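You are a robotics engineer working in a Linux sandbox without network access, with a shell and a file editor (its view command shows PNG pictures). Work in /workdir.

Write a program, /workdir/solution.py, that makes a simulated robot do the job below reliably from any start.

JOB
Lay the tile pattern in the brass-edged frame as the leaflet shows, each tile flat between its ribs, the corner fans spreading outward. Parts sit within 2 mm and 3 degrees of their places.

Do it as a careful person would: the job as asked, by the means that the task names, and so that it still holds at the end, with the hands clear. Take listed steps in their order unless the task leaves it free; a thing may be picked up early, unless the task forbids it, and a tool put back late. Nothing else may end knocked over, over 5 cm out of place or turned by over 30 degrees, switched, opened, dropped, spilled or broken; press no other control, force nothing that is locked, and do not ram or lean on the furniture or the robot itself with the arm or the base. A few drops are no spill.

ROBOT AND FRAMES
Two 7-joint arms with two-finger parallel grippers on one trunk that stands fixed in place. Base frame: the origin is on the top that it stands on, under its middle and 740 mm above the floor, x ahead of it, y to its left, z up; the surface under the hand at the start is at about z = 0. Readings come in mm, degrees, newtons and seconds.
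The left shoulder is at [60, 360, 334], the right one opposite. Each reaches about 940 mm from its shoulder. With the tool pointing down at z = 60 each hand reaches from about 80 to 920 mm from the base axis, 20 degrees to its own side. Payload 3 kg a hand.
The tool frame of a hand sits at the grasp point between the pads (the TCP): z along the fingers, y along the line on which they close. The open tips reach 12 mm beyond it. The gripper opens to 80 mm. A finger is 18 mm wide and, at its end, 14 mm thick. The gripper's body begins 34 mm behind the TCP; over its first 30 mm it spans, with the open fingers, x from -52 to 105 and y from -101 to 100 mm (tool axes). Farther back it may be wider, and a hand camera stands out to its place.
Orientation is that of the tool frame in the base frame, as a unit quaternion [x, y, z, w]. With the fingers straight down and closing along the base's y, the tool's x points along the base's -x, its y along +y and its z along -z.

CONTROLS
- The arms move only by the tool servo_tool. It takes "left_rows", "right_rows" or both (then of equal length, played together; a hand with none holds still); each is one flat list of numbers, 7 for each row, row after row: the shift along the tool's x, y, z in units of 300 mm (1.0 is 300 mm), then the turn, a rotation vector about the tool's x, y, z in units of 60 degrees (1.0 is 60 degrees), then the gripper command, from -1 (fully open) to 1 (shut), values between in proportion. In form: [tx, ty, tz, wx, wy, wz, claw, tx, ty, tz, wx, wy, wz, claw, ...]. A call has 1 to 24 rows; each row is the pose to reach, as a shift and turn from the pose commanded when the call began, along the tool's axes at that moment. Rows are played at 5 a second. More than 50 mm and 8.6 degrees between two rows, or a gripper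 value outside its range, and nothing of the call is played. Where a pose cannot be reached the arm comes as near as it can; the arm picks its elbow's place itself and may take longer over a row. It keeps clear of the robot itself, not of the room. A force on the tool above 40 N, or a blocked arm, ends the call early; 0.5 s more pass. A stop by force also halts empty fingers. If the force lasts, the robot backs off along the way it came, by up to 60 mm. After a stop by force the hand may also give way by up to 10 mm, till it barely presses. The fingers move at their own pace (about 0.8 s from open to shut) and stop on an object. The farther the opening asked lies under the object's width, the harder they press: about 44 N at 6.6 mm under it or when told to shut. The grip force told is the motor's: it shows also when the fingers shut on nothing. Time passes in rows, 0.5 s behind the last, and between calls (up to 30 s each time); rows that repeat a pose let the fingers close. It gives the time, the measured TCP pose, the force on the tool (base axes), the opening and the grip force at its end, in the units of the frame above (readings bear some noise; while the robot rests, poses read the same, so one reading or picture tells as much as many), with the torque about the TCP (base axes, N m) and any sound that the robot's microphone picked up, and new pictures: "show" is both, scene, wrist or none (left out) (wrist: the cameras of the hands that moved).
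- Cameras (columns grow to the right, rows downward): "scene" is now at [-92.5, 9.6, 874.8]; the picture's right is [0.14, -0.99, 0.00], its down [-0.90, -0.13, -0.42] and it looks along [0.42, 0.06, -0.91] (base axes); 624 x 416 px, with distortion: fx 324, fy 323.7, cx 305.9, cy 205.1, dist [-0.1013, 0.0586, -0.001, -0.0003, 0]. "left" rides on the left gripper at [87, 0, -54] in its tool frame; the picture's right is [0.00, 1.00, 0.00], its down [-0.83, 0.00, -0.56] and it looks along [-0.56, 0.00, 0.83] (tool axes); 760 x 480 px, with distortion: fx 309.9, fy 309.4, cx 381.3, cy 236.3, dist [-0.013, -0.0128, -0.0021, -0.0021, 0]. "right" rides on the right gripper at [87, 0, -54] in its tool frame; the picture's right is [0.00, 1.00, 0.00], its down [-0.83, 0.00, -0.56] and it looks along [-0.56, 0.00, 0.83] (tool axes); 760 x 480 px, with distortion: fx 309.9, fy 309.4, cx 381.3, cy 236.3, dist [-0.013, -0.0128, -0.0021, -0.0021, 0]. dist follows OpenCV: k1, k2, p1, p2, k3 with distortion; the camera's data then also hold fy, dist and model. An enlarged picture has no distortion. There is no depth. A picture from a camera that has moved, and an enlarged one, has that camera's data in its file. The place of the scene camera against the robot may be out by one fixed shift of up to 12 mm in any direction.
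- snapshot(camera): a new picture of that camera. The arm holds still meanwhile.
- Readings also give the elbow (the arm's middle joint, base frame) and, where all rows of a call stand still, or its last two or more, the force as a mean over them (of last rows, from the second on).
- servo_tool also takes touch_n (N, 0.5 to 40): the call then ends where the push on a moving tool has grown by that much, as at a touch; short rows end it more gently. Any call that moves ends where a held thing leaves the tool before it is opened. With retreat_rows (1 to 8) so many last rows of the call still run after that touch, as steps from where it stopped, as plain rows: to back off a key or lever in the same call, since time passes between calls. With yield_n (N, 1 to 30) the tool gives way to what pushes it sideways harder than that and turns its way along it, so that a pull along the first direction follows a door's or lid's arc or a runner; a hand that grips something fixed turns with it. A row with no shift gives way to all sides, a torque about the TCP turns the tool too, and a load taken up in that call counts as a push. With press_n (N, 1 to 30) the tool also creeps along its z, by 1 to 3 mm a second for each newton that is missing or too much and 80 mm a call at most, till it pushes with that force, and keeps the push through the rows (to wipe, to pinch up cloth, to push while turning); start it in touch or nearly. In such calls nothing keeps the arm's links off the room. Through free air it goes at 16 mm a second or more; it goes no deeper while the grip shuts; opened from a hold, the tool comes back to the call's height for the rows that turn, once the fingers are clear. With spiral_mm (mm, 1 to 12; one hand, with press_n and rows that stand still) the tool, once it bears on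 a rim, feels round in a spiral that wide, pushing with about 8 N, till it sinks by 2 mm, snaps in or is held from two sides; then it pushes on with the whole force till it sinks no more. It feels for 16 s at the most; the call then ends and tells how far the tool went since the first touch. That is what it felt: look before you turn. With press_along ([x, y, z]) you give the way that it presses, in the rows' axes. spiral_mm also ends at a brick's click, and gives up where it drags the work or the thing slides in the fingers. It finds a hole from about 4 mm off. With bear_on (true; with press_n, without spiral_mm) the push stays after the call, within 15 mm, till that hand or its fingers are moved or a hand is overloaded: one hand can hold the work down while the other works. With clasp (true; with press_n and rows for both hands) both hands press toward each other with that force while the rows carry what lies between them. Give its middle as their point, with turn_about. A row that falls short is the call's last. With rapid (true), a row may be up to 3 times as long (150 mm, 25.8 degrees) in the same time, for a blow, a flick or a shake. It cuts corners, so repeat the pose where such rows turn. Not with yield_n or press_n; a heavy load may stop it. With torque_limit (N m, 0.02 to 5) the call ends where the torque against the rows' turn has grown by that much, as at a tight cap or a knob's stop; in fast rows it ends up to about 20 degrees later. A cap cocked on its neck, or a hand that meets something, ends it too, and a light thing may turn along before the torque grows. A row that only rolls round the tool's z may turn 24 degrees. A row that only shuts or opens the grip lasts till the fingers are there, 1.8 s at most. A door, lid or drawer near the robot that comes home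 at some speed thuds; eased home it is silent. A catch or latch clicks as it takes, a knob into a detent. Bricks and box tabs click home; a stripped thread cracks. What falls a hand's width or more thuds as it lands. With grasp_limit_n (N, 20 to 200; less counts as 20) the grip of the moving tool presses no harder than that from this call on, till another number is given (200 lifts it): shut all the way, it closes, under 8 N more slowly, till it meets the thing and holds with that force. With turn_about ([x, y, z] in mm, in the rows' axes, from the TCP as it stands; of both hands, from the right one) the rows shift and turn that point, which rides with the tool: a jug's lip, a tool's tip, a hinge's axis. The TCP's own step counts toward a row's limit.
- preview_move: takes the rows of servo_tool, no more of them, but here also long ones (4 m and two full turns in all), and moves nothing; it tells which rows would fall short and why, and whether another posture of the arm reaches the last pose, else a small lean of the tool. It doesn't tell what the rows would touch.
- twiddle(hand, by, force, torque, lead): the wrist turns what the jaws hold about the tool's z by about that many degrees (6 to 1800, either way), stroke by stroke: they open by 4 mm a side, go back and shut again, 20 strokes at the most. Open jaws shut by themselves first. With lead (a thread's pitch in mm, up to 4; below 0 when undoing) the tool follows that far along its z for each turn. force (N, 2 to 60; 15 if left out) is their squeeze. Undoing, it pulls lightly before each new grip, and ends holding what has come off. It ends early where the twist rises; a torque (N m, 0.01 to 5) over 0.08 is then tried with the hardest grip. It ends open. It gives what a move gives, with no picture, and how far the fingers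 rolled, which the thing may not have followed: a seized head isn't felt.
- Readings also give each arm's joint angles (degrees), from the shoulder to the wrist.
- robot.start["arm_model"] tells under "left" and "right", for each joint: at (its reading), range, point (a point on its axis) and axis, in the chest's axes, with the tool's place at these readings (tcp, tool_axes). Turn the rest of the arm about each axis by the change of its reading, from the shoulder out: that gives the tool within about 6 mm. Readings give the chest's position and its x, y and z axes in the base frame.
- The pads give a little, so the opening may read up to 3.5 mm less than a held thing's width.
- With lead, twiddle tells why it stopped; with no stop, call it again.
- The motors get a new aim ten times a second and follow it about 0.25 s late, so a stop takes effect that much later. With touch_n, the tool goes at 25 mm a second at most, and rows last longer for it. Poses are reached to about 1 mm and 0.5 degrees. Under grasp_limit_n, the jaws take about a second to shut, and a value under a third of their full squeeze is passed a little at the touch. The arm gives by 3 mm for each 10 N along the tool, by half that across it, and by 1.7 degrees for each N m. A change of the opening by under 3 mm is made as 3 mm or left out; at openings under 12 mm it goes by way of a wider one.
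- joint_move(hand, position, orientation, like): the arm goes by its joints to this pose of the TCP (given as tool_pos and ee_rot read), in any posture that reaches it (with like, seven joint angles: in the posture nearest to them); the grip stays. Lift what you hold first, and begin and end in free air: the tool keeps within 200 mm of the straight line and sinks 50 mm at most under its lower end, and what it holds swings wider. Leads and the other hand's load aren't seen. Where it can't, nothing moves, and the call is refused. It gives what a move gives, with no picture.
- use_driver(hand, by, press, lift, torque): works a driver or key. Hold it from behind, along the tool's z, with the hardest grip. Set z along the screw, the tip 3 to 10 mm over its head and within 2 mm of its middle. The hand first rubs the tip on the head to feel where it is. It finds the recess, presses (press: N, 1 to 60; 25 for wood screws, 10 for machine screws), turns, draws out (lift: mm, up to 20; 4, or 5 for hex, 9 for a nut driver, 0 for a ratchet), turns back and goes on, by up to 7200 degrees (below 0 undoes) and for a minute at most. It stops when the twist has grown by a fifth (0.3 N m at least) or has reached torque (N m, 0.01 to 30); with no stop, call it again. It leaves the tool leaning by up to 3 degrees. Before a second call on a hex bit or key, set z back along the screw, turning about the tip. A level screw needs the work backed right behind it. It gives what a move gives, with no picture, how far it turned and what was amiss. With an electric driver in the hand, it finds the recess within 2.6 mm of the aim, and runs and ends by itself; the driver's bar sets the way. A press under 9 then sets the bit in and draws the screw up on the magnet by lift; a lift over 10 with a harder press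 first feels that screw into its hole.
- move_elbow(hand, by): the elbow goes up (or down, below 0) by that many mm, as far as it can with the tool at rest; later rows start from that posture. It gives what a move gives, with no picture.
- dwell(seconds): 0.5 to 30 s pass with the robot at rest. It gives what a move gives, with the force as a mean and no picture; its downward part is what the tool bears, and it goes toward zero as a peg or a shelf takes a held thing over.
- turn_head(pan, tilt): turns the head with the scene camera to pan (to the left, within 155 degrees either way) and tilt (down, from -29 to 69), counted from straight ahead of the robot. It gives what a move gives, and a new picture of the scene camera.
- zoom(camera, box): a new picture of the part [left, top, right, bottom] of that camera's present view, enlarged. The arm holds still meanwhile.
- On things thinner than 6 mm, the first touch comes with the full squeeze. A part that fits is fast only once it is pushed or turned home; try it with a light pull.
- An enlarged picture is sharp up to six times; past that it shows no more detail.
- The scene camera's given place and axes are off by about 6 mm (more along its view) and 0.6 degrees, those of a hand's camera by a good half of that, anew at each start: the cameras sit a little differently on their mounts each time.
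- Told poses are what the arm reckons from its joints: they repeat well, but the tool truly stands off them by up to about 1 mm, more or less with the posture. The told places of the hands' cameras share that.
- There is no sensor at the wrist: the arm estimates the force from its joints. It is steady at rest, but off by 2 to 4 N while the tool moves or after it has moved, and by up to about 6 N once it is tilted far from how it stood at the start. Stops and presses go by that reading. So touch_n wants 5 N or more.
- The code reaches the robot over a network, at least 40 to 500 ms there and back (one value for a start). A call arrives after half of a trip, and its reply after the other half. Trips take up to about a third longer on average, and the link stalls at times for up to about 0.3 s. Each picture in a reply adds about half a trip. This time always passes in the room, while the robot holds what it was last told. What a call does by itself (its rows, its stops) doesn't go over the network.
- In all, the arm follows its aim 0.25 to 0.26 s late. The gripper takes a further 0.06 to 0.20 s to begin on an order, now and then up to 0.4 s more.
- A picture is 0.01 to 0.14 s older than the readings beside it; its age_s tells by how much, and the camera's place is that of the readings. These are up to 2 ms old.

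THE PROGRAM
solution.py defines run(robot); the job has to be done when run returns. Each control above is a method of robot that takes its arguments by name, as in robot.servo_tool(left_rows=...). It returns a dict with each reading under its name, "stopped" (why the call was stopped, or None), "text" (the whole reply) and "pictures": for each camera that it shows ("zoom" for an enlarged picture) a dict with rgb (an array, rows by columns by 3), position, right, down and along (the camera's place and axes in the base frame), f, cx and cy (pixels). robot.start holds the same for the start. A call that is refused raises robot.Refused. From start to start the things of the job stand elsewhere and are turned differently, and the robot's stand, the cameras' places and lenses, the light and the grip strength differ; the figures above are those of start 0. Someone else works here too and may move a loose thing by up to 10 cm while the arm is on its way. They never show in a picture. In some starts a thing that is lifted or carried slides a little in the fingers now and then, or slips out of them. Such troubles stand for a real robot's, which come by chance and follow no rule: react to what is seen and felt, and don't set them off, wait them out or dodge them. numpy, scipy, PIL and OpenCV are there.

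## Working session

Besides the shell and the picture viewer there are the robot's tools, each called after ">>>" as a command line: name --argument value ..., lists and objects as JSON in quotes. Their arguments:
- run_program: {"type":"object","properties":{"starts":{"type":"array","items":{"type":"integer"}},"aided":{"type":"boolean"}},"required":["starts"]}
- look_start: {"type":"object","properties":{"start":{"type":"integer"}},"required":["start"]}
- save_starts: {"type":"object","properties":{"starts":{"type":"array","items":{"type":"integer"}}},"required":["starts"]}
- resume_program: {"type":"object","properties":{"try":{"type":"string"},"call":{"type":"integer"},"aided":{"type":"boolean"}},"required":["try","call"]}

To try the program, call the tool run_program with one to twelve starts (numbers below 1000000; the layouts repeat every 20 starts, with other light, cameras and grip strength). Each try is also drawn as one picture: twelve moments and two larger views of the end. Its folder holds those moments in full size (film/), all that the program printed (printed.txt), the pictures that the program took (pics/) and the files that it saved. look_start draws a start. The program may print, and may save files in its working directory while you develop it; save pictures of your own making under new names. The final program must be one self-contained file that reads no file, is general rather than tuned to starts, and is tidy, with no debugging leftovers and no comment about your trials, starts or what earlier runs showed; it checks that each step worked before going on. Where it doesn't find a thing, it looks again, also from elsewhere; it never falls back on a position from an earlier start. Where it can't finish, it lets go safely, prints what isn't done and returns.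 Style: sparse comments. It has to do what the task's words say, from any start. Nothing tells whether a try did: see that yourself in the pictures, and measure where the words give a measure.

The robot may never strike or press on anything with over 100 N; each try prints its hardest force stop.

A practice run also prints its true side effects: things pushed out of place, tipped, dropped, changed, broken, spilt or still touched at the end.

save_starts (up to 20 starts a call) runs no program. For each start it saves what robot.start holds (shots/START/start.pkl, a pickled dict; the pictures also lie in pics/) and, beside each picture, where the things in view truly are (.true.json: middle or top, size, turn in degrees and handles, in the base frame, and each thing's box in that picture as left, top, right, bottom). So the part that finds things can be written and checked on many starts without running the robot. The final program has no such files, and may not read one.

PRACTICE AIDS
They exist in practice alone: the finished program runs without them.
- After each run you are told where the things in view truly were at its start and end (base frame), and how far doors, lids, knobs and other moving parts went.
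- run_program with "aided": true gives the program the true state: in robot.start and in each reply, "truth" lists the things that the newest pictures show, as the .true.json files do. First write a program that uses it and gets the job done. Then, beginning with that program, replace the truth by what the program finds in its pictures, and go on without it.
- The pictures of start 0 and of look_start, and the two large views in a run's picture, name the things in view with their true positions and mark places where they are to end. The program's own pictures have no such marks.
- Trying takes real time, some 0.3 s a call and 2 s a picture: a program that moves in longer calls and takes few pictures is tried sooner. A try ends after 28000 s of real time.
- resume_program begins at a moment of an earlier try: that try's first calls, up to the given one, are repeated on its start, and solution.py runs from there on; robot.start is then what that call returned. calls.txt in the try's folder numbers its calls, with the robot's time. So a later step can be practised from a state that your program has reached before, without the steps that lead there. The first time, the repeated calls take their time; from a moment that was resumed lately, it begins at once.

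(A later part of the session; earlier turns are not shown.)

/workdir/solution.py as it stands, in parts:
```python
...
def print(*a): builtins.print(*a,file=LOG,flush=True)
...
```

View /workdir/dev/a.png

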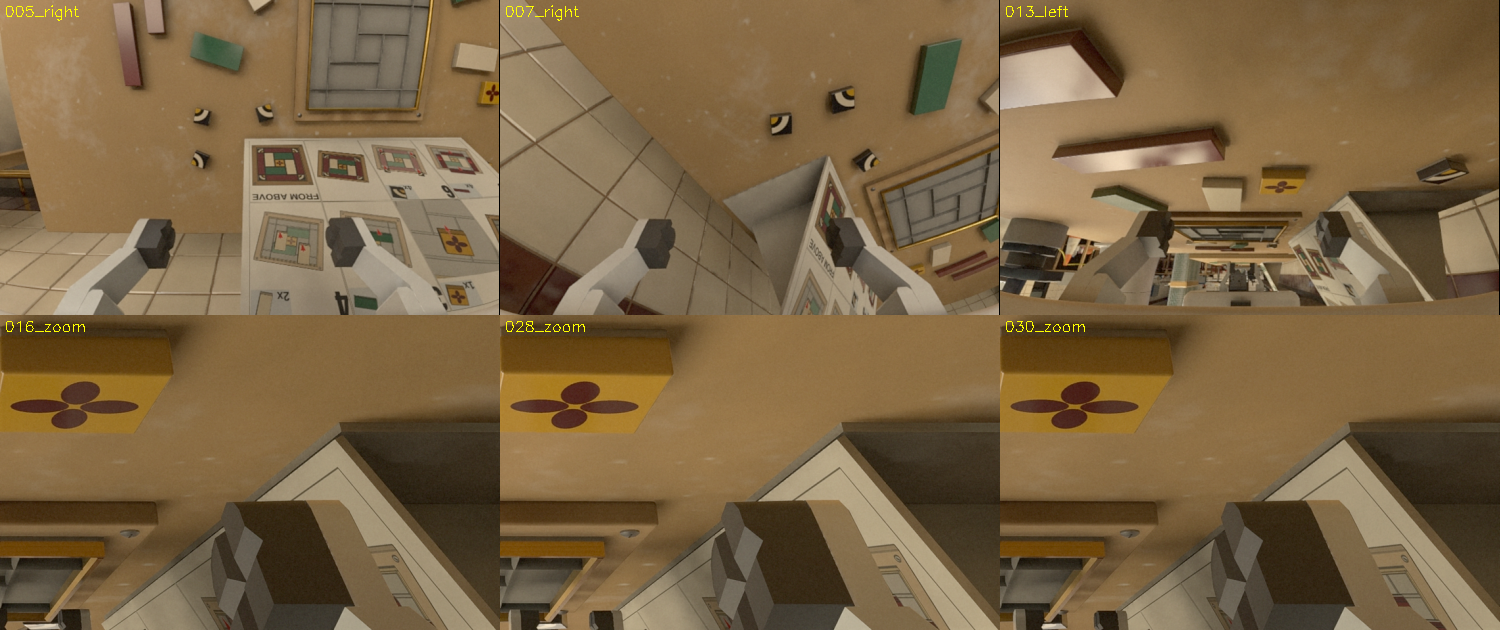

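```bash
cd /workdir; ls; ls dev; ls runs; cat dev/mini.py; cat dev/cam.py; nproc; free -g; python3 -c "import cv2, scipy, numpy; print(cv2.__version__, scipy.__version__, numpy.__version__)"
```

```text
dev
pics
runs
shots
solution.py
start0
a.png
b.png
c.pkl
cal.pkl
cal3.pkl
cam.py
m0.png
m12.png
m18.png
m6.png
mini.py
mont.py
t1.py
t2.py
t3.py
t4.py
t5.py
t6.py
t7.py
t8.py
002_start1
003_start0
003_start1
003_start2
003_start3
004_start3
005_start3
006_start3
007_start17
008_start0
008_start1
008_start11
008_start14
008_start17
008_start19
008_start2
008_start7
009_start3
010_start3
import numpy as np, cv2, pickle
from scipy.spatial.transform import Rotation as Ro
def down(yaw,tilt=0):
    return Ro.from_euler('z',yaw,degrees=True).as_matrix()@np.diag([-1.,1,-1])@Ro.from_euler('y',tilt,degrees=True).as_matrix()
class B:
    def __init__(s,robot):
        s.r=robot; s.st=dict(robot.start); s.g={'left':-1,'right':-1}; s.log=[]
        s.cmd={h:s.pose(h) for h in s.g}
    def pose(s,h):
        return np.array(s.st[h+'_tool_pos'],float),Ro.from_quat(s.st[h+'_ee_rot']).as_matrix()
    def mv(s,h,p,R,gap=None,step=40,hold=1,**kw):
        p0,R0=s.cmd[h]; p=np.array(p,float)
        if gap is not None: s.g[h]=1-gap/40
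        d=R0.T@(p-p0); w=Ro.from_matrix(R0.T@R).as_rotvec(degrees=True)
        n=int(max(1,np.ceil(np.linalg.norm(d)/step),np.ceil(np.linalg.norm(w)/8)))
        rows=[]
        for i in list(range(1,n+1))+[n]*hold:
            rows+=list(d*i/n/300)+list(w*i/n/60)+[s.g[h]]
        r=s.r.servo_tool(**{h+'_rows':[float(x) for x in rows]},**kw)
        s.st.update(r)
        p1,R1=s.pose(h)
        s.cmd[h]=(p,R) if not r['stopped'] else (p1,R1)
        print(h[0],r['time'],np.round(p,1),'err',np.round(p1-p,2),np.round(Ro.from_matrix(R1@R.T).as_rotvec(degrees=True),2),'F',r[h+'_force'],'gap',r[h+'_finger_gap'],r[h+'_grip_force'],(r['stopped'] or '')[:18])
        return r
    def keep(s,tag,h,r,cam=None):
        p=r['pictures'][cam or h]
        s.log.append(dict(tag=tag,hand=h,pic=p,st={k:v for k,v in s.st.items() if k not in('pictures','text')}))
    def snap(s,tag,h):
        r=s.r.snapshot(camera=h); s.keep(tag,h,r); return r
    def zoom(s,tag,h,box):
        r=s.r.zoom(camera=h,box=box); s.keep(tag,h,r,'zoom'); return r
    def save(s):
        pickle.dump(s.log,open('log.pkl','wb'))
import numpy as np, cv2, pickle
from scipy.spatial.transform import Rotation as Ro
class Cam:
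    def __init__(s,p):
        s.o=np.array(p['position'],float); R=np.array([p['right'],p['down'],p['along']],float).T
        u,_,vt=np.linalg.svd(R); s.R=u@vt
        s.K=np.array([[p['f'],0,p['cx']],[0,p.get('fy',p['f']),p['cy']],[0,0,1.]]); s.d=np.array(p.get('dist',[0]*5),float); s.rgb=p['rgb']
    def proj(s,P):
        q=(np.asarray(P,float)-s.o)@s.R; x=q[...,0]/q[...,2]; y=q[...,1]/q[...,2]; r2=x*x+y*y; k1,k2,p1,p2,k3=s.d
        g=1+k1*r2+k2*r2*r2
        return np.stack([s.K[0,0]*(x*g+2*p1*x*y+p2*(r2+2*x*x))+s.K[0,2],s.K[1,1]*(y*g+p1*(r2+2*y*y)+2*p2*x*y)+s.K[1,2]],-1)
    def ray(s,uv):
        n=cv2.undistortPointsIter(np.array(uv,float).reshape(-1,1,2),s.K,s.d,None,None,(3,50,1e-9)).reshape(-1,2)
        return np.c_[n,np.ones(len(n))]@s.R.T
    def hit(s,uv,z):
        r=s.ray(uv); return s.o+r*((z-s.o[2])/r[:,2:])
def tri(cs,uvs):
    A=np.zeros((3,3));b=np.zeros(3)
    for c,uv in zip(cs,uvs):
        r=c.ray(uv)[0]; r/=np.linalg.norm(r); M=np.eye(3)-np.outer(r,r); A+=M; b+=M@c.o
    P=np.linalg.solve(A,b); return P,[np.round(c.proj(P)-uv,1) for c,uv in zip(cs,uvs)]
2
               total        used        free      shared  buff/cache   available
Mem:               3           0           3           0           0           3
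Swap:              0           0           0
4.12.0 1.16.1 2.3.5
```

```bash
cd /workdir; cat dev/t5.py; cat dev/mont.py; cat solution.py | tail -80
```

```text
import sys,json; sys.path.insert(0,'dev')
from cam import *
import copy
from scipy.optimize import least_squares
from scipy.ndimage import gaussian_filter1d
np.set_printoptions(precision=2,suppress=True,linewidth=150)
def rz(a): return Ro.from_euler('z',a,degrees=True).as_matrix()
def corr(c,m):
    d=copy.copy(c); d.o=c.o+c.R@m[:3]; d.R=c.R@Ro.from_rotvec(m[3:],degrees=True).as_matrix(); return d
def samp(im,uv): 
    uv=uv.astype(np.float32); return cv2.remap(im,uv[...,0],uv[...,1],1)
G0=np.array([96.6,12, 97.6,18, 100,18, 100,12.])
def edges(c,F,G,rng):
    im=cv2.GaussianBlur(c.rgb.astype(np.float32),(0,0),.7); f=(im[...,1]-im[...,2])/(im[...,1]+im[...,2]+10)
    out=[]
    for k in range(4):
        R=rz(F[2]+90*k); o=(c.o-[F[0],F[1],0])@R
        for j,pol in ((0 if o[0]<94 else 1,1),(2 if o[0]<100 else 3,-1)):
            t=np.linspace(-90,90,46)
            P=np.c_[t*0+G[2*j],t,t*0+G[2*j+1]]@R.T+[F[0],F[1],0]
            uv=c.proj(P); tg=c.proj(P+R[:,1])-uv; tg/=np.linalg.norm(tg,axis=1)[:,None]; n=tg[:,::-1]*[1,-1]
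            s=((c.proj(P+R[:,0])-uv)*n).sum(1); n*=np.sign(s)[:,None]; s=abs(s)
            q=(P-c.o)@c.R
            ok=(q[:,2]>10)&(abs(q[:,0]/q[:,2])<1.3)&(uv[:,0]>8)&(uv[:,0]<752)&(uv[:,1]>8)&(uv[:,1]<470)&~((uv[:,1]>320)&(abs(abs(uv[:,0]-381)-110-(uv[:,1]-320)*.8)<60+(uv[:,1]-320)*.2))
            d=np.arange(-20,20.1,.25)
            pr=np.mean([samp(f,uv[:,None]+n[:,None]*d[None,:,None]+tg[:,None]*w) for w in(-2,-1,0,1,2)],0)
            g=pol*np.gradient(gaussian_filter1d(pr,2,axis=1),axis=1)*4
            gm=np.where(abs(d)[None]<np.maximum(1.5,rng*s)[:,None],g,-1); i=gm.argmax(1); a=gm.max(1)
            ok&=(a>.035)&(i>0)&(i<len(d)-1)
            for m in np.nonzero(ok)[0]:
                y0,y1,y2=g[m,i[m]-1:i[m]+2]
                if y1<y0 or y1<y2: continue
                e=d[i[m]]+.25*.5*(y0-y2)/(y0-2*y1+y2)
                out.append([k,j,t[m],*(uv[m]+n[m]*e),*n[m]])
    return np.array(out)
def res(c,F,G,E):
    a=np.radians(F[2]+90*E[:,0]); j=E[:,1].astype(int); d=G[2*j]; z=G[2*j+1]
    P=np.c_[F[0]+d*np.cos(a)-E[:,2]*np.sin(a),F[1]+d*np.sin(a)+E[:,2]*np.cos(a),z]
    return ((c.proj(P)-E[:,3:5])*E[:,5:7]).sum(1)
if __name__=='__main__':
  ALL={}
  for s in (0,1,2,7,11,14,17,19):
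    L=pickle.load(open(f'runs/008_start{s}/log.pkl','rb'))
    lf=[t for t in json.load(open(f'shots/{s}/pics/000_scene.true.json'))['things'] if t['name']=='leaflet'][0]['centre']
    for h in('left','right'):
        cs=[Cam(l['pic']) for l in L if l['tag']=='cal' and l['hand']==h]
        # coarse
        c=cs[0]; xs=np.arange(-150,151.); P=np.stack(np.broadcast_arrays(xs[:,None]+lf[0]-247,xs[None]+lf[1],12.),-1)
        im=samp(c.rgb.astype(np.float32),c.proj(P)); g=((im[...,0]-im[...,2])/(im[...,0]+im[...,2])<.25).astype(np.float32)
        sc=2*cv2.boxFilter(g,-1,(193,193),normalize=False)-cv2.boxFilter(g,-1,(215,215),normalize=False); sc[:120]=0;sc[-120:]=0;sc[:,:120]=0;sc[:,-120:]=0
        i,j=np.unravel_index(sc.argmax(),sc.shape); F=np.r_[P[i,j,:2],0]; m=np.zeros(6); G=G0.copy()
        for rng,use in ((6,1),(6,4),(4,7),(2,7),(1.5,7)):
            Es=[edges(corr(c,m),F,G,rng) for c in cs[:use]]
            def f(x):
                return np.concatenate([res(corr(c,x[:6]),x[6:9],G,E) for c,E in zip(cs,Es)]+[x[:3]/6,x[3:6]/.6])
            r=least_squares(f,np.r_[m,F],loss='soft_l1',f_scale=.5); m,F=r.x[:6],r.x[6:9]
        ALL[s,h]=(cs,Es,m,F)
        print(s,h,m,F,'leaf-frame',np.array(lf[:2])-F[:2],'rms',np.median(abs(r.fun)).round(2),len(r.fun))
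  pickle.dump(ALL,open('dev/cal.pkl','wb'))
import sys,cv2,numpy as np
out=sys.argv[1]; cols=int(sys.argv[2]); w=int(sys.argv[3]); fs=sys.argv[4:]
ims=[]
for f in fs:
    im=cv2.imread(f); h=int(w*480/760); s=min(w/im.shape[1],h/im.shape[0])
    im=cv2.resize(im,None,fx=s,fy=s,interpolation=cv2.INTER_AREA)
    m=im.mean(); im=np.clip(255*(im/255.)**0.7,0,255).astype(np.uint8)
    c=np.zeros((h,w,3),np.uint8); c[:im.shape[0],:im.shape[1]]=im[:h,:w]
    cv2.putText(c,f.split('/')[-1][:-4],(4,16),0,0.5,(0,255,255),1); ims.append(c)
while len(ims)%cols: ims.append(ims[0]*0)
cv2.imwrite(out,np.vstack([np.hstack(ims[i:i+cols]) for i in range(0,len(ims),cols)]))
import numpy as np, cv2, pickle
from scipy.spatial.transform import Rotation as Ro
def down(yaw,tilt=0):
    return Ro.from_euler('z',yaw,degrees=True).as_matrix()@np.diag([-1.,1,-1])@Ro.from_euler('y',tilt,degrees=True).as_matrix()
class B:
    def __init__(s,robot):
        s.r=robot; s.st=dict(robot.start); s.g={'left':-1,'right':-1}; s.log=[]
        s.cmd={h:s.pose(h) for h in s.g}
    def pose(s,h):
        return np.array(s.st[h+'_tool_pos'],float),Ro.from_quat(s.st[h+'_ee_rot']).as_matrix()
    def mv(s,h,p,R,gap=None,step=40,hold=1,**kw):
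        p0,R0=s.cmd[h]; p=np.array(p,float)
        if gap is not None: s.g[h]=1-gap/40
        d=R0.T@(p-p0); w=Ro.from_matrix(R0.T@R).as_rotvec(degrees=True)
        n=int(max(1,np.ceil(np.linalg.norm(d)/step),np.ceil(np.linalg.norm(w)/8)))
        rows=[]
        for i in list(range(1,n+1))+[n]*hold:
            rows+=list(d*i/n/300)+list(w*i/n/60)+[s.g[h]]
        r=s.r.servo_tool(**{h+'_rows':[float(x) for x in rows]},**kw)
        s.st.update(r)
        p1,R1=s.pose(h)
        s.cmd[h]=(p,R) if not r['stopped'] else (p1,R1)
        print(h[0],r['time'],np.round(p,1),'err',np.round(p1-p,2),np.round(Ro.from_matrix(R1@R.T).as_rotvec(degrees=True),2),'F',r[h+'_force'],'gap',r[h+'_finger_gap'],r[h+'_grip_force'],(r['stopped'] or '')[:18])
        return r
    def keep(s,tag,h,r,cam=None):
        p=r['pictures'][cam or h]
        s.log.append(dict(tag=tag,hand=h,pic=p,st={k:v for k,v in s.st.items() if k not in('pictures','text')}))
    def snap(s,tag,h):
        r=s.r.snapshot(camera=h); s.keep(tag,h,r); return r
    def zoom(s,tag,h,box):
        r=s.r.zoom(camera=h,box=box); s.keep(tag,h,r,'zoom'); return r
    def save(s):
        pickle.dump(s.log,open('log.pkl','wb'))
import builtins
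LOG=open('log.txt','w')
def print(*a): builtins.print(*a,file=LOG,flush=True)
def run(robot):
    b=B(robot); R='right';L='left'
    b.mv(L,[400,480,330],down(0))
    b.mv(R,[400,-200,300],down(0))
    b.mv(R,[560,-200,300],down(0,20)); b.snap('leaf',R)
    b.mv(R,[620,-340,200],down(60,0)); b.snap('leaf',R)
    b.mv(R,[430,-200,200],down(0))
    b.mv(R,[430,0,80],down(90),gap=28)
    b.mv(L,[440,330,70],down(-90,-25)); b.snap('watch',L)
    b.mv(R,[480,0,37],down(90))
    for x in (486,490,493,496,499,502,505):
        r=b.mv(R,[x,0,37],down(90),step=1,touch_n=6)
        b.zoom('x%d'%x,L,[400,250,590,370])
        if r['stopped']: break
    b.mv(R,[430,0,80],down(90))
    b.save()
```

View /workdir/start0/pics/000_scene.png

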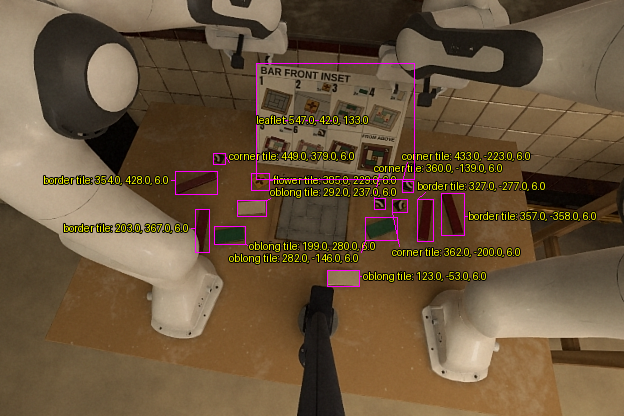

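```bash
cd /workdir; cat > dev/layouts.py <<'E'
import json,numpy as np,cv2,glob
def things(s):
    T={}
    for f in glob.glob(f'shots/{s}/pics/*.true.json'):
        for t in json.load(open(f))['things']:
            T[(t['name'],tuple(t['centre']))]=t
    return list(T.values())
if __name__=='__main__':
    ims=[]
    for s in range(20):
        im=np.full((300,400,3),255,np.uint8); k=.33
        P=lambda x,y:(int(200-y*k),int(280-x*k))
        T=things(s)
        for t in T:
            c=t['centre'];sz=t['size'];a=np.radians(t.get('yaw',0)); R=np.array([[np.cos(a),-np.sin(a)],[np.sin(a),np.cos(a)]])
            q=np.array([[1,1],[1,-1],[-1,-1],[-1,1]])*np.array(sz[:2])/2@R.T+c[:2]
            cv2.polylines(im,[np.array([P(*p) for p in q])],True,(0,0,0),1)
        for y in(360,-360): cv2.circle(im,P(60,y),int(80*k),(255,0,0),1); cv2.circle(im,P(60,y),int(265*k),(255,200,200),1)
        cv2.circle(im,P(0,0),int(40*k),(255,0,0),1)
        cv2.putText(im,f'{s} n={len(T)}',(4,16),0,.5,(0,0,255),1); cv2.rectangle(im,(0,0),(399,299),(0,0,0),1); ims.append(im)
    cv2.imwrite('dev/a.png',np.vstack([np.hstack(ims[i:i+4]) for i in range(0,20,4)]))
    print(json.dumps(things(0)[:3]))
E
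python3 dev/layouts.py; ls runs/008_start0/pics | head -80; python3 - <<'E'
import pickle
L=pickle.load(open('/workdir/runs/008_start0/log.pkl','rb'))
for i,l in enumerate(L): print(i,l['tag'],l['hand'],l['pic']['rgb'].shape, l['st'].get(l['hand']+'_tool_pos'))
E
```

```text
[{"name": "flower tile", "centre": [385.0, 229.0, 6.0], "size": [40.0, 40.0, 12.0], "yaw": -138.0, "tilt": 0, "foot_top_z": [0.0, 12.0]}, {"name": "oblong tile", "centre": [199.0, 280.0, 6.0], "size": [84.0, 40.0, 12.0], "yaw": -74.0, "tilt": 0, "foot_top_z": [0.0, 12.0]}, {"name": "border tile", "centre": [203.0, 367.0, 6.0], "size": [128.0, 28.0, 12.0], "yaw": 7.0, "tilt": 0, "foot_top_z": [0.0, 12.0]}]
000_left.json
000_left.png
000_right.json
000_right.png
000_scene.json
000_scene.png
009_scene.json
009_scene.png
010_zoom.json
010_zoom.png
011_zoom.json
011_zoom.png
012_zoom.json
012_zoom.png
016_left.json
016_left.png
018_left.json
018_left.png
021_left.json
021_left.png
023_left.json
023_left.png
026_left.json
026_left.png
028_left.json
028_left.png
031_left.json
031_left.png
043_right.json
043_right.png
045_right.json
045_right.png
048_right.json
048_right.png
050_right.json
050_right.png
053_right.json
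053_right.png
055_right.json
055_right.png
058_right.json
058_right.png
061_right.json
061_right.png
0 sc right (416, 624, 3) [199.8, -699.9, 300.0]
1 scz right (414, 624, 3) [199.8, -699.9, 300.0]
2 scz right (414, 624, 3) [199.8, -699.9, 300.0]
3 scz right (414, 624, 3) [199.8, -699.9, 300.0]
4 cal left (480, 760, 3) [344.2, 42.6, 159.7]
5 cal left (480, 760, 3) [309.1, 42.2, 109.5]
6 cal left (480, 760, 3) [299.3, 32.6, 109.5]
7 cal left (480, 760, 3) [289.1, 42.6, 109.7]
8 cal left (480, 760, 3) [269.1, 42.7, 54.9]
9 cal left (480, 760, 3) [298.9, 12.6, 55.2]
10 cal left (480, 760, 3) [329.5, 42.4, 55.0]
11 cal right (480, 760, 3) [341.9, 42.7, 162.0]
12 cal right (480, 760, 3) [308.0, 43.2, 112.3]
13 cal right (480, 760, 3) [297.9, 53.3, 112.0]
14 cal right (480, 760, 3) [288.0, 42.9, 112.3]
15 cal right (480, 760, 3) [267.5, 43.0, 57.2]
16 cal right (480, 760, 3) [297.9, 73.4, 57.1]
17 cal right (480, 760, 3) [328.1, 43.5, 56.9]
18 look oblong tile right (480, 760, 3) [280.1, -144.5, 71.7]
```

View /workdir/dev/a.png

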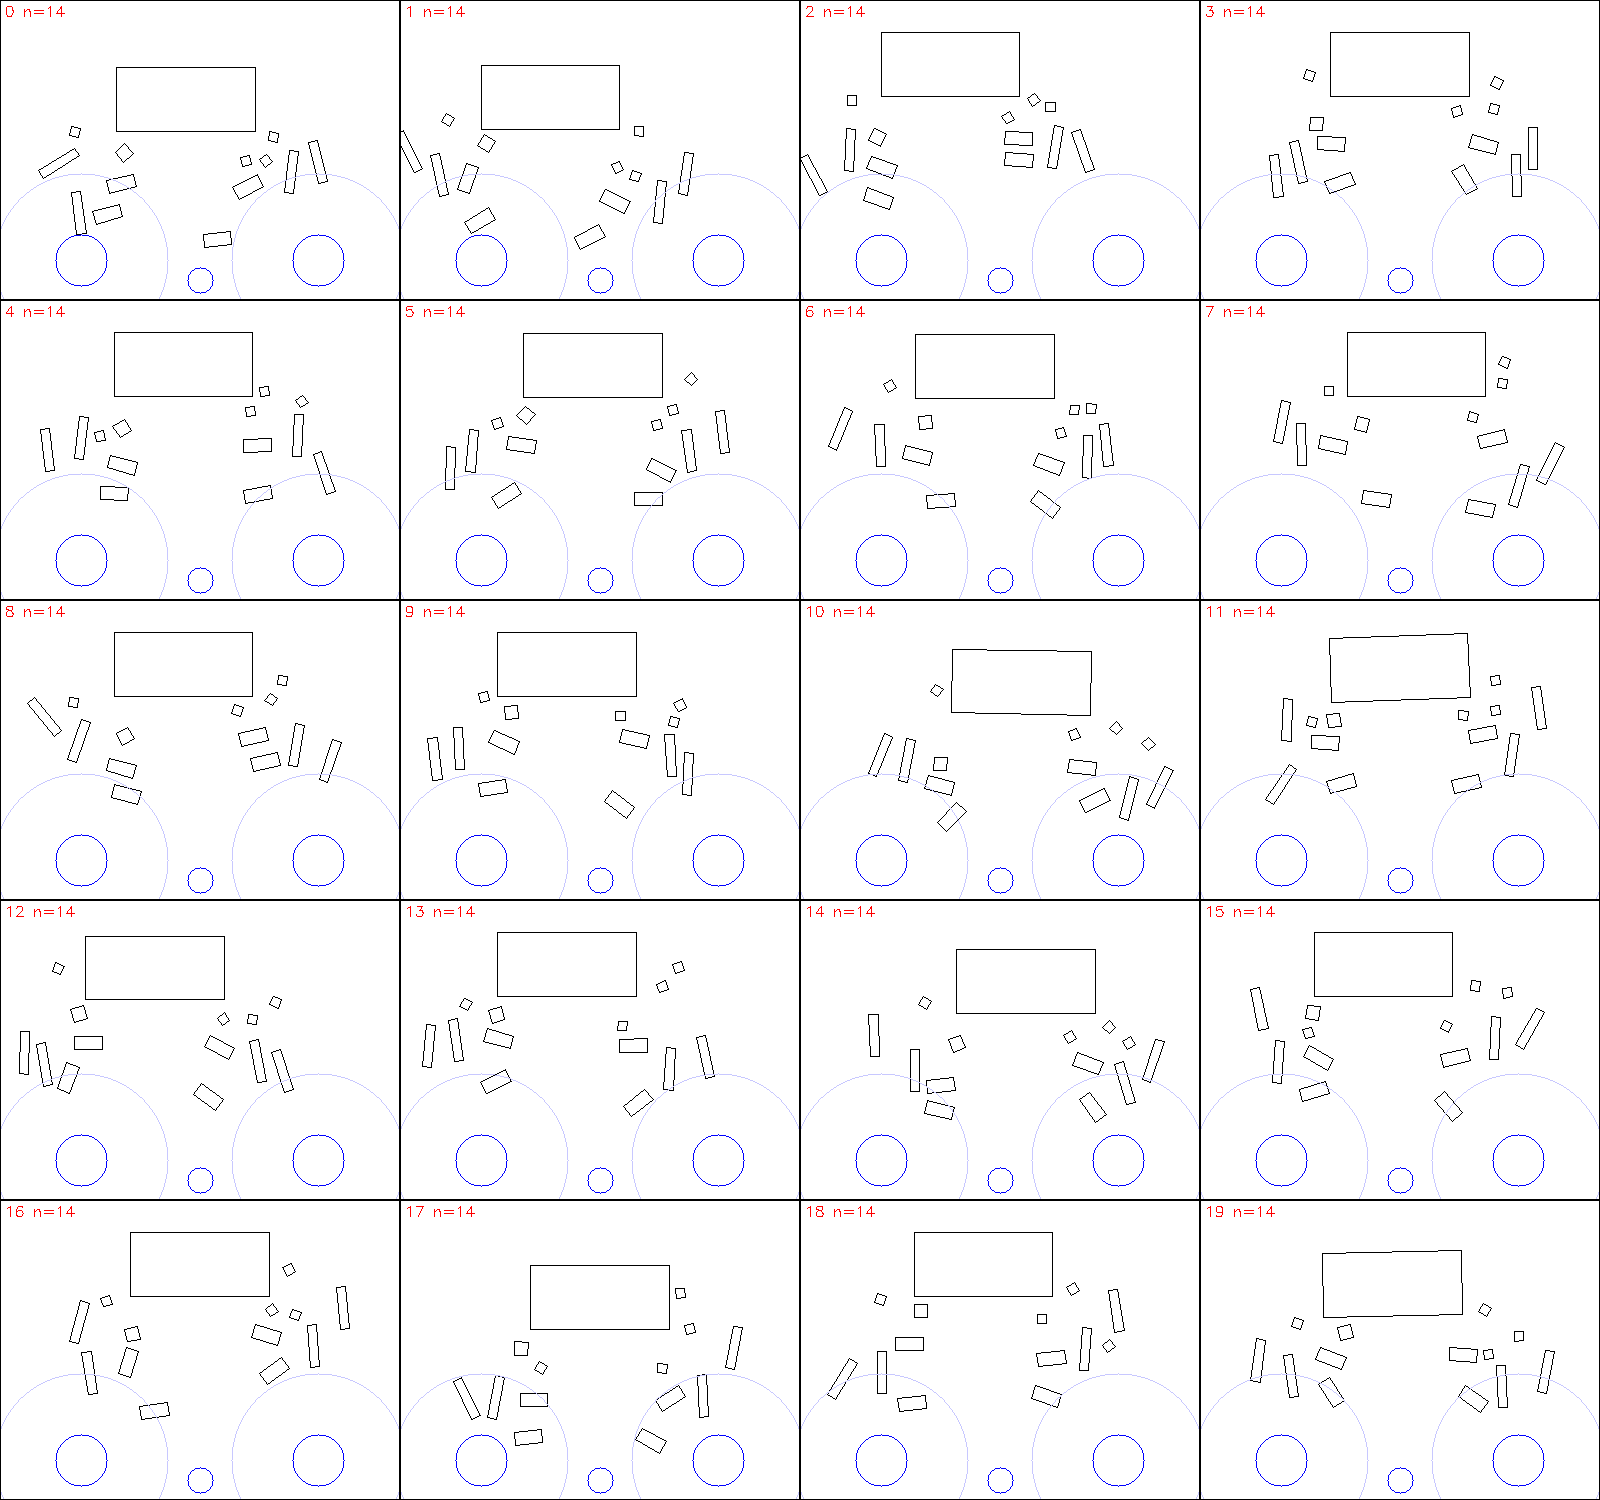

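```bash
cd /workdir; python3 dev/mont.py dev/a.png 3 620 runs/008_start0/pics/009_scene.png runs/008_start0/pics/010_zoom.png runs/008_start0/pics/011_zoom.png runs/008_start0/pics/043_right.png runs/008_start0/pics/048_right.png runs/008_start0/pics/053_right.png runs/008_start0/pics/055_right.png runs/008_start0/pics/058_right.png runs/008_start0/pics/061_right.png; ls runs/004_start3/pics runs/005_start3/pics runs/006_start3/pics; python3 - <<'E'
import pickle,json
st=pickle.load(open('/workdir/shots/0/start.pkl','rb'))
print(st.keys()); print(json.dumps(st['arm_model']))
print(st['text'] if 'text' in st else '')
E
```

```text
runs/004_start3/pics:
000_left.json
000_left.png
000_right.json
000_right.png
000_scene.json
000_scene.png
005_right.json
005_right.png
007_right.json
007_right.png
009_right.json
009_right.png
012_right.json
012_right.png
013_zoom.json
013_zoom.png
014_zoom.json
014_zoom.png
016_right.json
016_right.png
017_zoom.json
017_zoom.png
019_right.json
019_right.png
022_right.json
022_right.png
024_right.json
024_right.png
025_zoom.json
025_zoom.png

runs/005_start3/pics:
000_left.json
000_left.png
000_right.json
000_right.png
000_scene.json
000_scene.png
005_right.json
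005_right.png
007_right.json
007_right.png
008_zoom.json
008_zoom.png
010_right.json
010_right.png
011_zoom.json
011_zoom.png
012_zoom.json
012_zoom.png
015_zoom.json
015_zoom.png
017_zoom.json
017_zoom.png
019_right.json
019_right.png
020_zoom.json
020_zoom.png
026_right.json
026_right.png
033_right.json
033_right.png
040_right.json
040_right.png
048_right.json
048_right.png
068_right.json
068_right.png
071_right.json
071_right.png
073_right.json
073_right.png
074_zoom.json
074_zoom.png
076_right.json
076_right.png
077_zoom.json
077_zoom.png
080_right.json
080_right.png
081_zoom.json
081_zoom.png
086_right.json
086_right.png

runs/006_start3/pics:
000_left.json
000_left.png
000_right.json
000_right.png
000_scene.json
000_scene.png
017_right.json
017_right.png
021_zoom.json
021_zoom.png
023_zoom.json
023_zoom.png
029_zoom.json
029_zoom.png
032_zoom.json
032_zoom.png
038_zoom.json
038_zoom.png
041_zoom.json
041_zoom.png
047_zoom.json
047_zoom.png
049_zoom.json
049_zoom.png
055_zoom.json
055_zoom.png
058_zoom.json
058_zoom.png
064_zoom.json
064_zoom.png
066_zoom.json
066_zoom.png
072_zoom.json
072_zoom.png
075_zoom.json
075_zoom.png
081_zoom.json
081_zoom.png
083_zoom.json
083_zoom.png
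089_zoom.json
089_zoom.png
092_zoom.json
092_zoom.png
dict_keys(['stopped', 'text', 'time', 'left_tool_pos', 'left_ee_rot', 'left_force', 'left_torque', 'left_finger_gap', 'left_grip_force', 'left_joint angles', 'left_elbow', 'right_tool_pos', 'right_ee_rot', 'right_force', 'right_torque', 'right_finger_gap', 'right_grip_force', 'right_joint angles', 'right_elbow', 'chest position', 'chest axes', 'head pan, tilt', 'pictures', 'arm_model'])
{"left": {"at": [6.95, 3.17, 3.21, 122.15, -0.22, 54.7, 10.24], "range": [[-164.0, 164.0], [-99.0, 99.0], [-164.0, 164.0], [6.0, 174.0], [-164.0, 164.0], [-33.0, 179.0], [-209.0, 119.0]], "point": [[60.0, 360.0, 0.0], [60.0, 360.0, 0.0], [77.3, 357.9, 315.6], [158.4, 343.4, 311.0], [513.7, 279.2, 156.3], [513.7, 279.2, 156.3], [600.3, 263.5, 49.3]], "axis": [[0.0, 0.0, -1.0], [0.121, 0.9927, 0.0], [-0.0548, 0.0067, -0.9985], [0.1763, 0.9843, -0.0031], [-0.8029, 0.1456, 0.5781], [0.1785, 0.984, 0.0], [0.0002, -0.0001, 1.0]], "slides": [false, false, false, false, false, false, false], "tcp": [600.2, 263.5, -50.7], "tool_axes": [[-1.0, 0.0008, 0.0002], [0.0008, 1.0, 0.0001], [-0.0002, 0.0001, -1.0]]}, "right": {"at": [19.2, -8.1, 5.07, 130.25, 0.81, 57.74, 23.77], "range": [[-164.0, 164.0], [-99.0, 99.0], [-164.0, 164.0], [6.0, 174.0], [-164.0, 164.0], [-33.0, 179.0], [-209.0, 119.0]], "point": [[60.0, -360.0, 0.0], [60.0, -360.0, 0.0], [17.9, -374.6, 312.9], [92.4, -341.0, 324.5], [429.6, -191.2, 189.8], [429.6, -191.2, 189.8], [510.3, -155.7, 83.0]], "axis": [[0.0, 0.0, 1.0], [-0.3289, 0.9444, 0.0], [-0.1331, -0.0464, 0.99], [-0.4102, 0.9119, -0.0124], [0.7747, 0.3412, -0.5325], [-0.4033, 0.9151, -0.0005], [0.0016, 0.0002, -1.0]], "slides": [false, false, false, false, false, false, false], "tcp": [510.4, -155.7, -17.0], "tool_axes": [[-1.0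, -0.0003, -0.0016], [-0.0003, 1.0, 0.0002], [0.0016, 0.0002, -1.0]]}}
time: 0.0
left_tool_pos: [600.1, 263.5, 283.4]
left_ee_rot: [0.0, 1.0, 0.0, 0.0]
left_force: [0.0, 0.0, 0.0]
left_torque: [0.0, 0.0, 0.0]
left_finger_gap: 80.1
left_grip_force: 0.1
left_joint angles: [6.9, 3.2, 3.2, 122.2, -0.2, 54.7, 10.2]
left_elbow: [158.2, 343.1, 645.1]
right_tool_pos: [510.5, -155.8, 316.7]
right_ee_rot: [0.0, 1.0, 0.0, 0.001]
right_force: [0.0, 0.0, 0.0]
right_torque: [0.0, 0.0, 0.0]
right_finger_gap: 80.1
right_grip_force: 0.1
right_joint angles: [19.2, -8.1, 5.1, 130.2, 0.8, 57.7, 23.8]
right_elbow: [92.0, -340.9, 657.8]
chest position: [0.1, 0.0, 334.2]
chest axes: [[1.0, 0.0, 0.0], [0.0, 1.0, 0.0], [0.0, 0.0, 1.0]]
head pan, tilt: [8.1, 65.0]
```

View /workdir/dev/a.png

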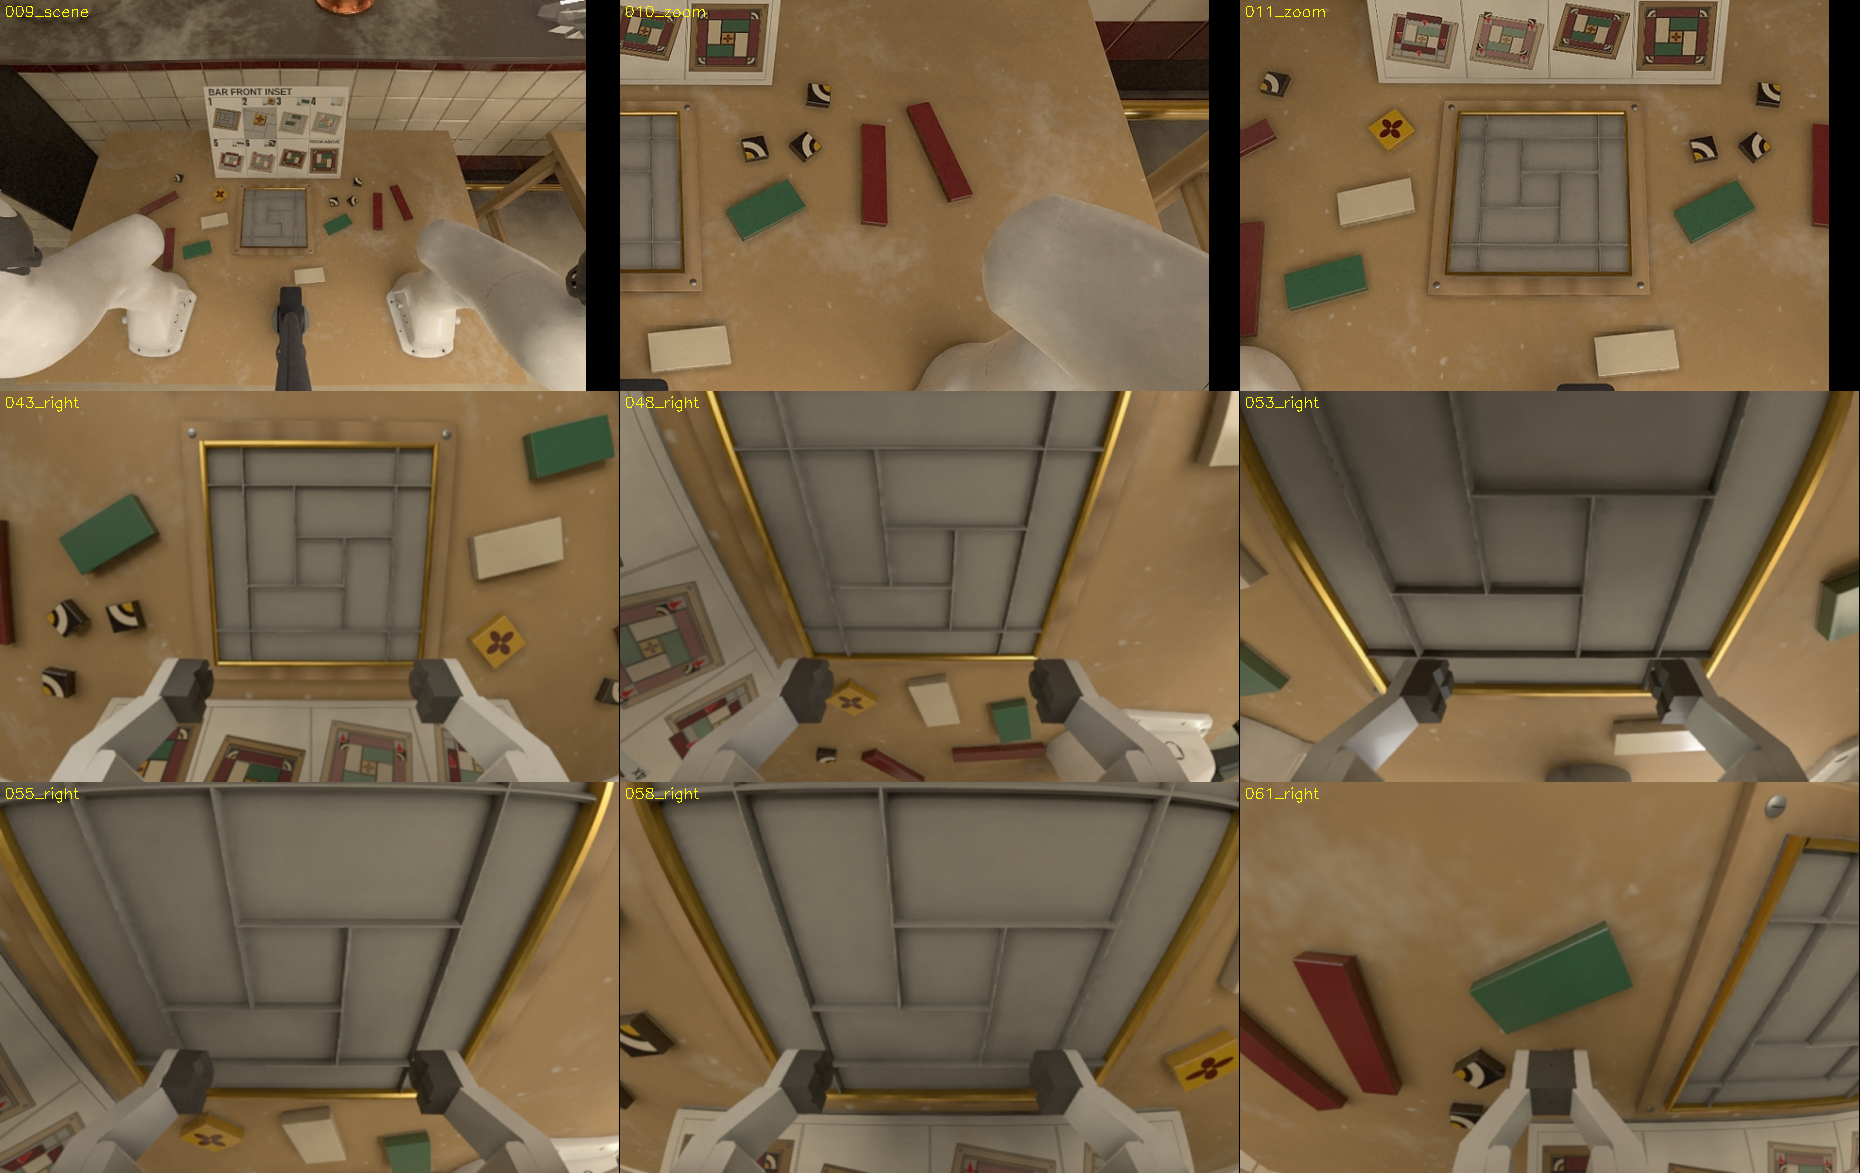

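```bash
cd /workdir; python3 dev/mont.py dev/a.png 3 560 runs/005_start3/pics/{005_right,007_right,010_right,011_zoom,019_right,020_zoom,073_right,080_right,086_right}.png runs/006_start3/pics/{017_right,021_zoom,023_zoom}.png
```

```text
(no output)
```

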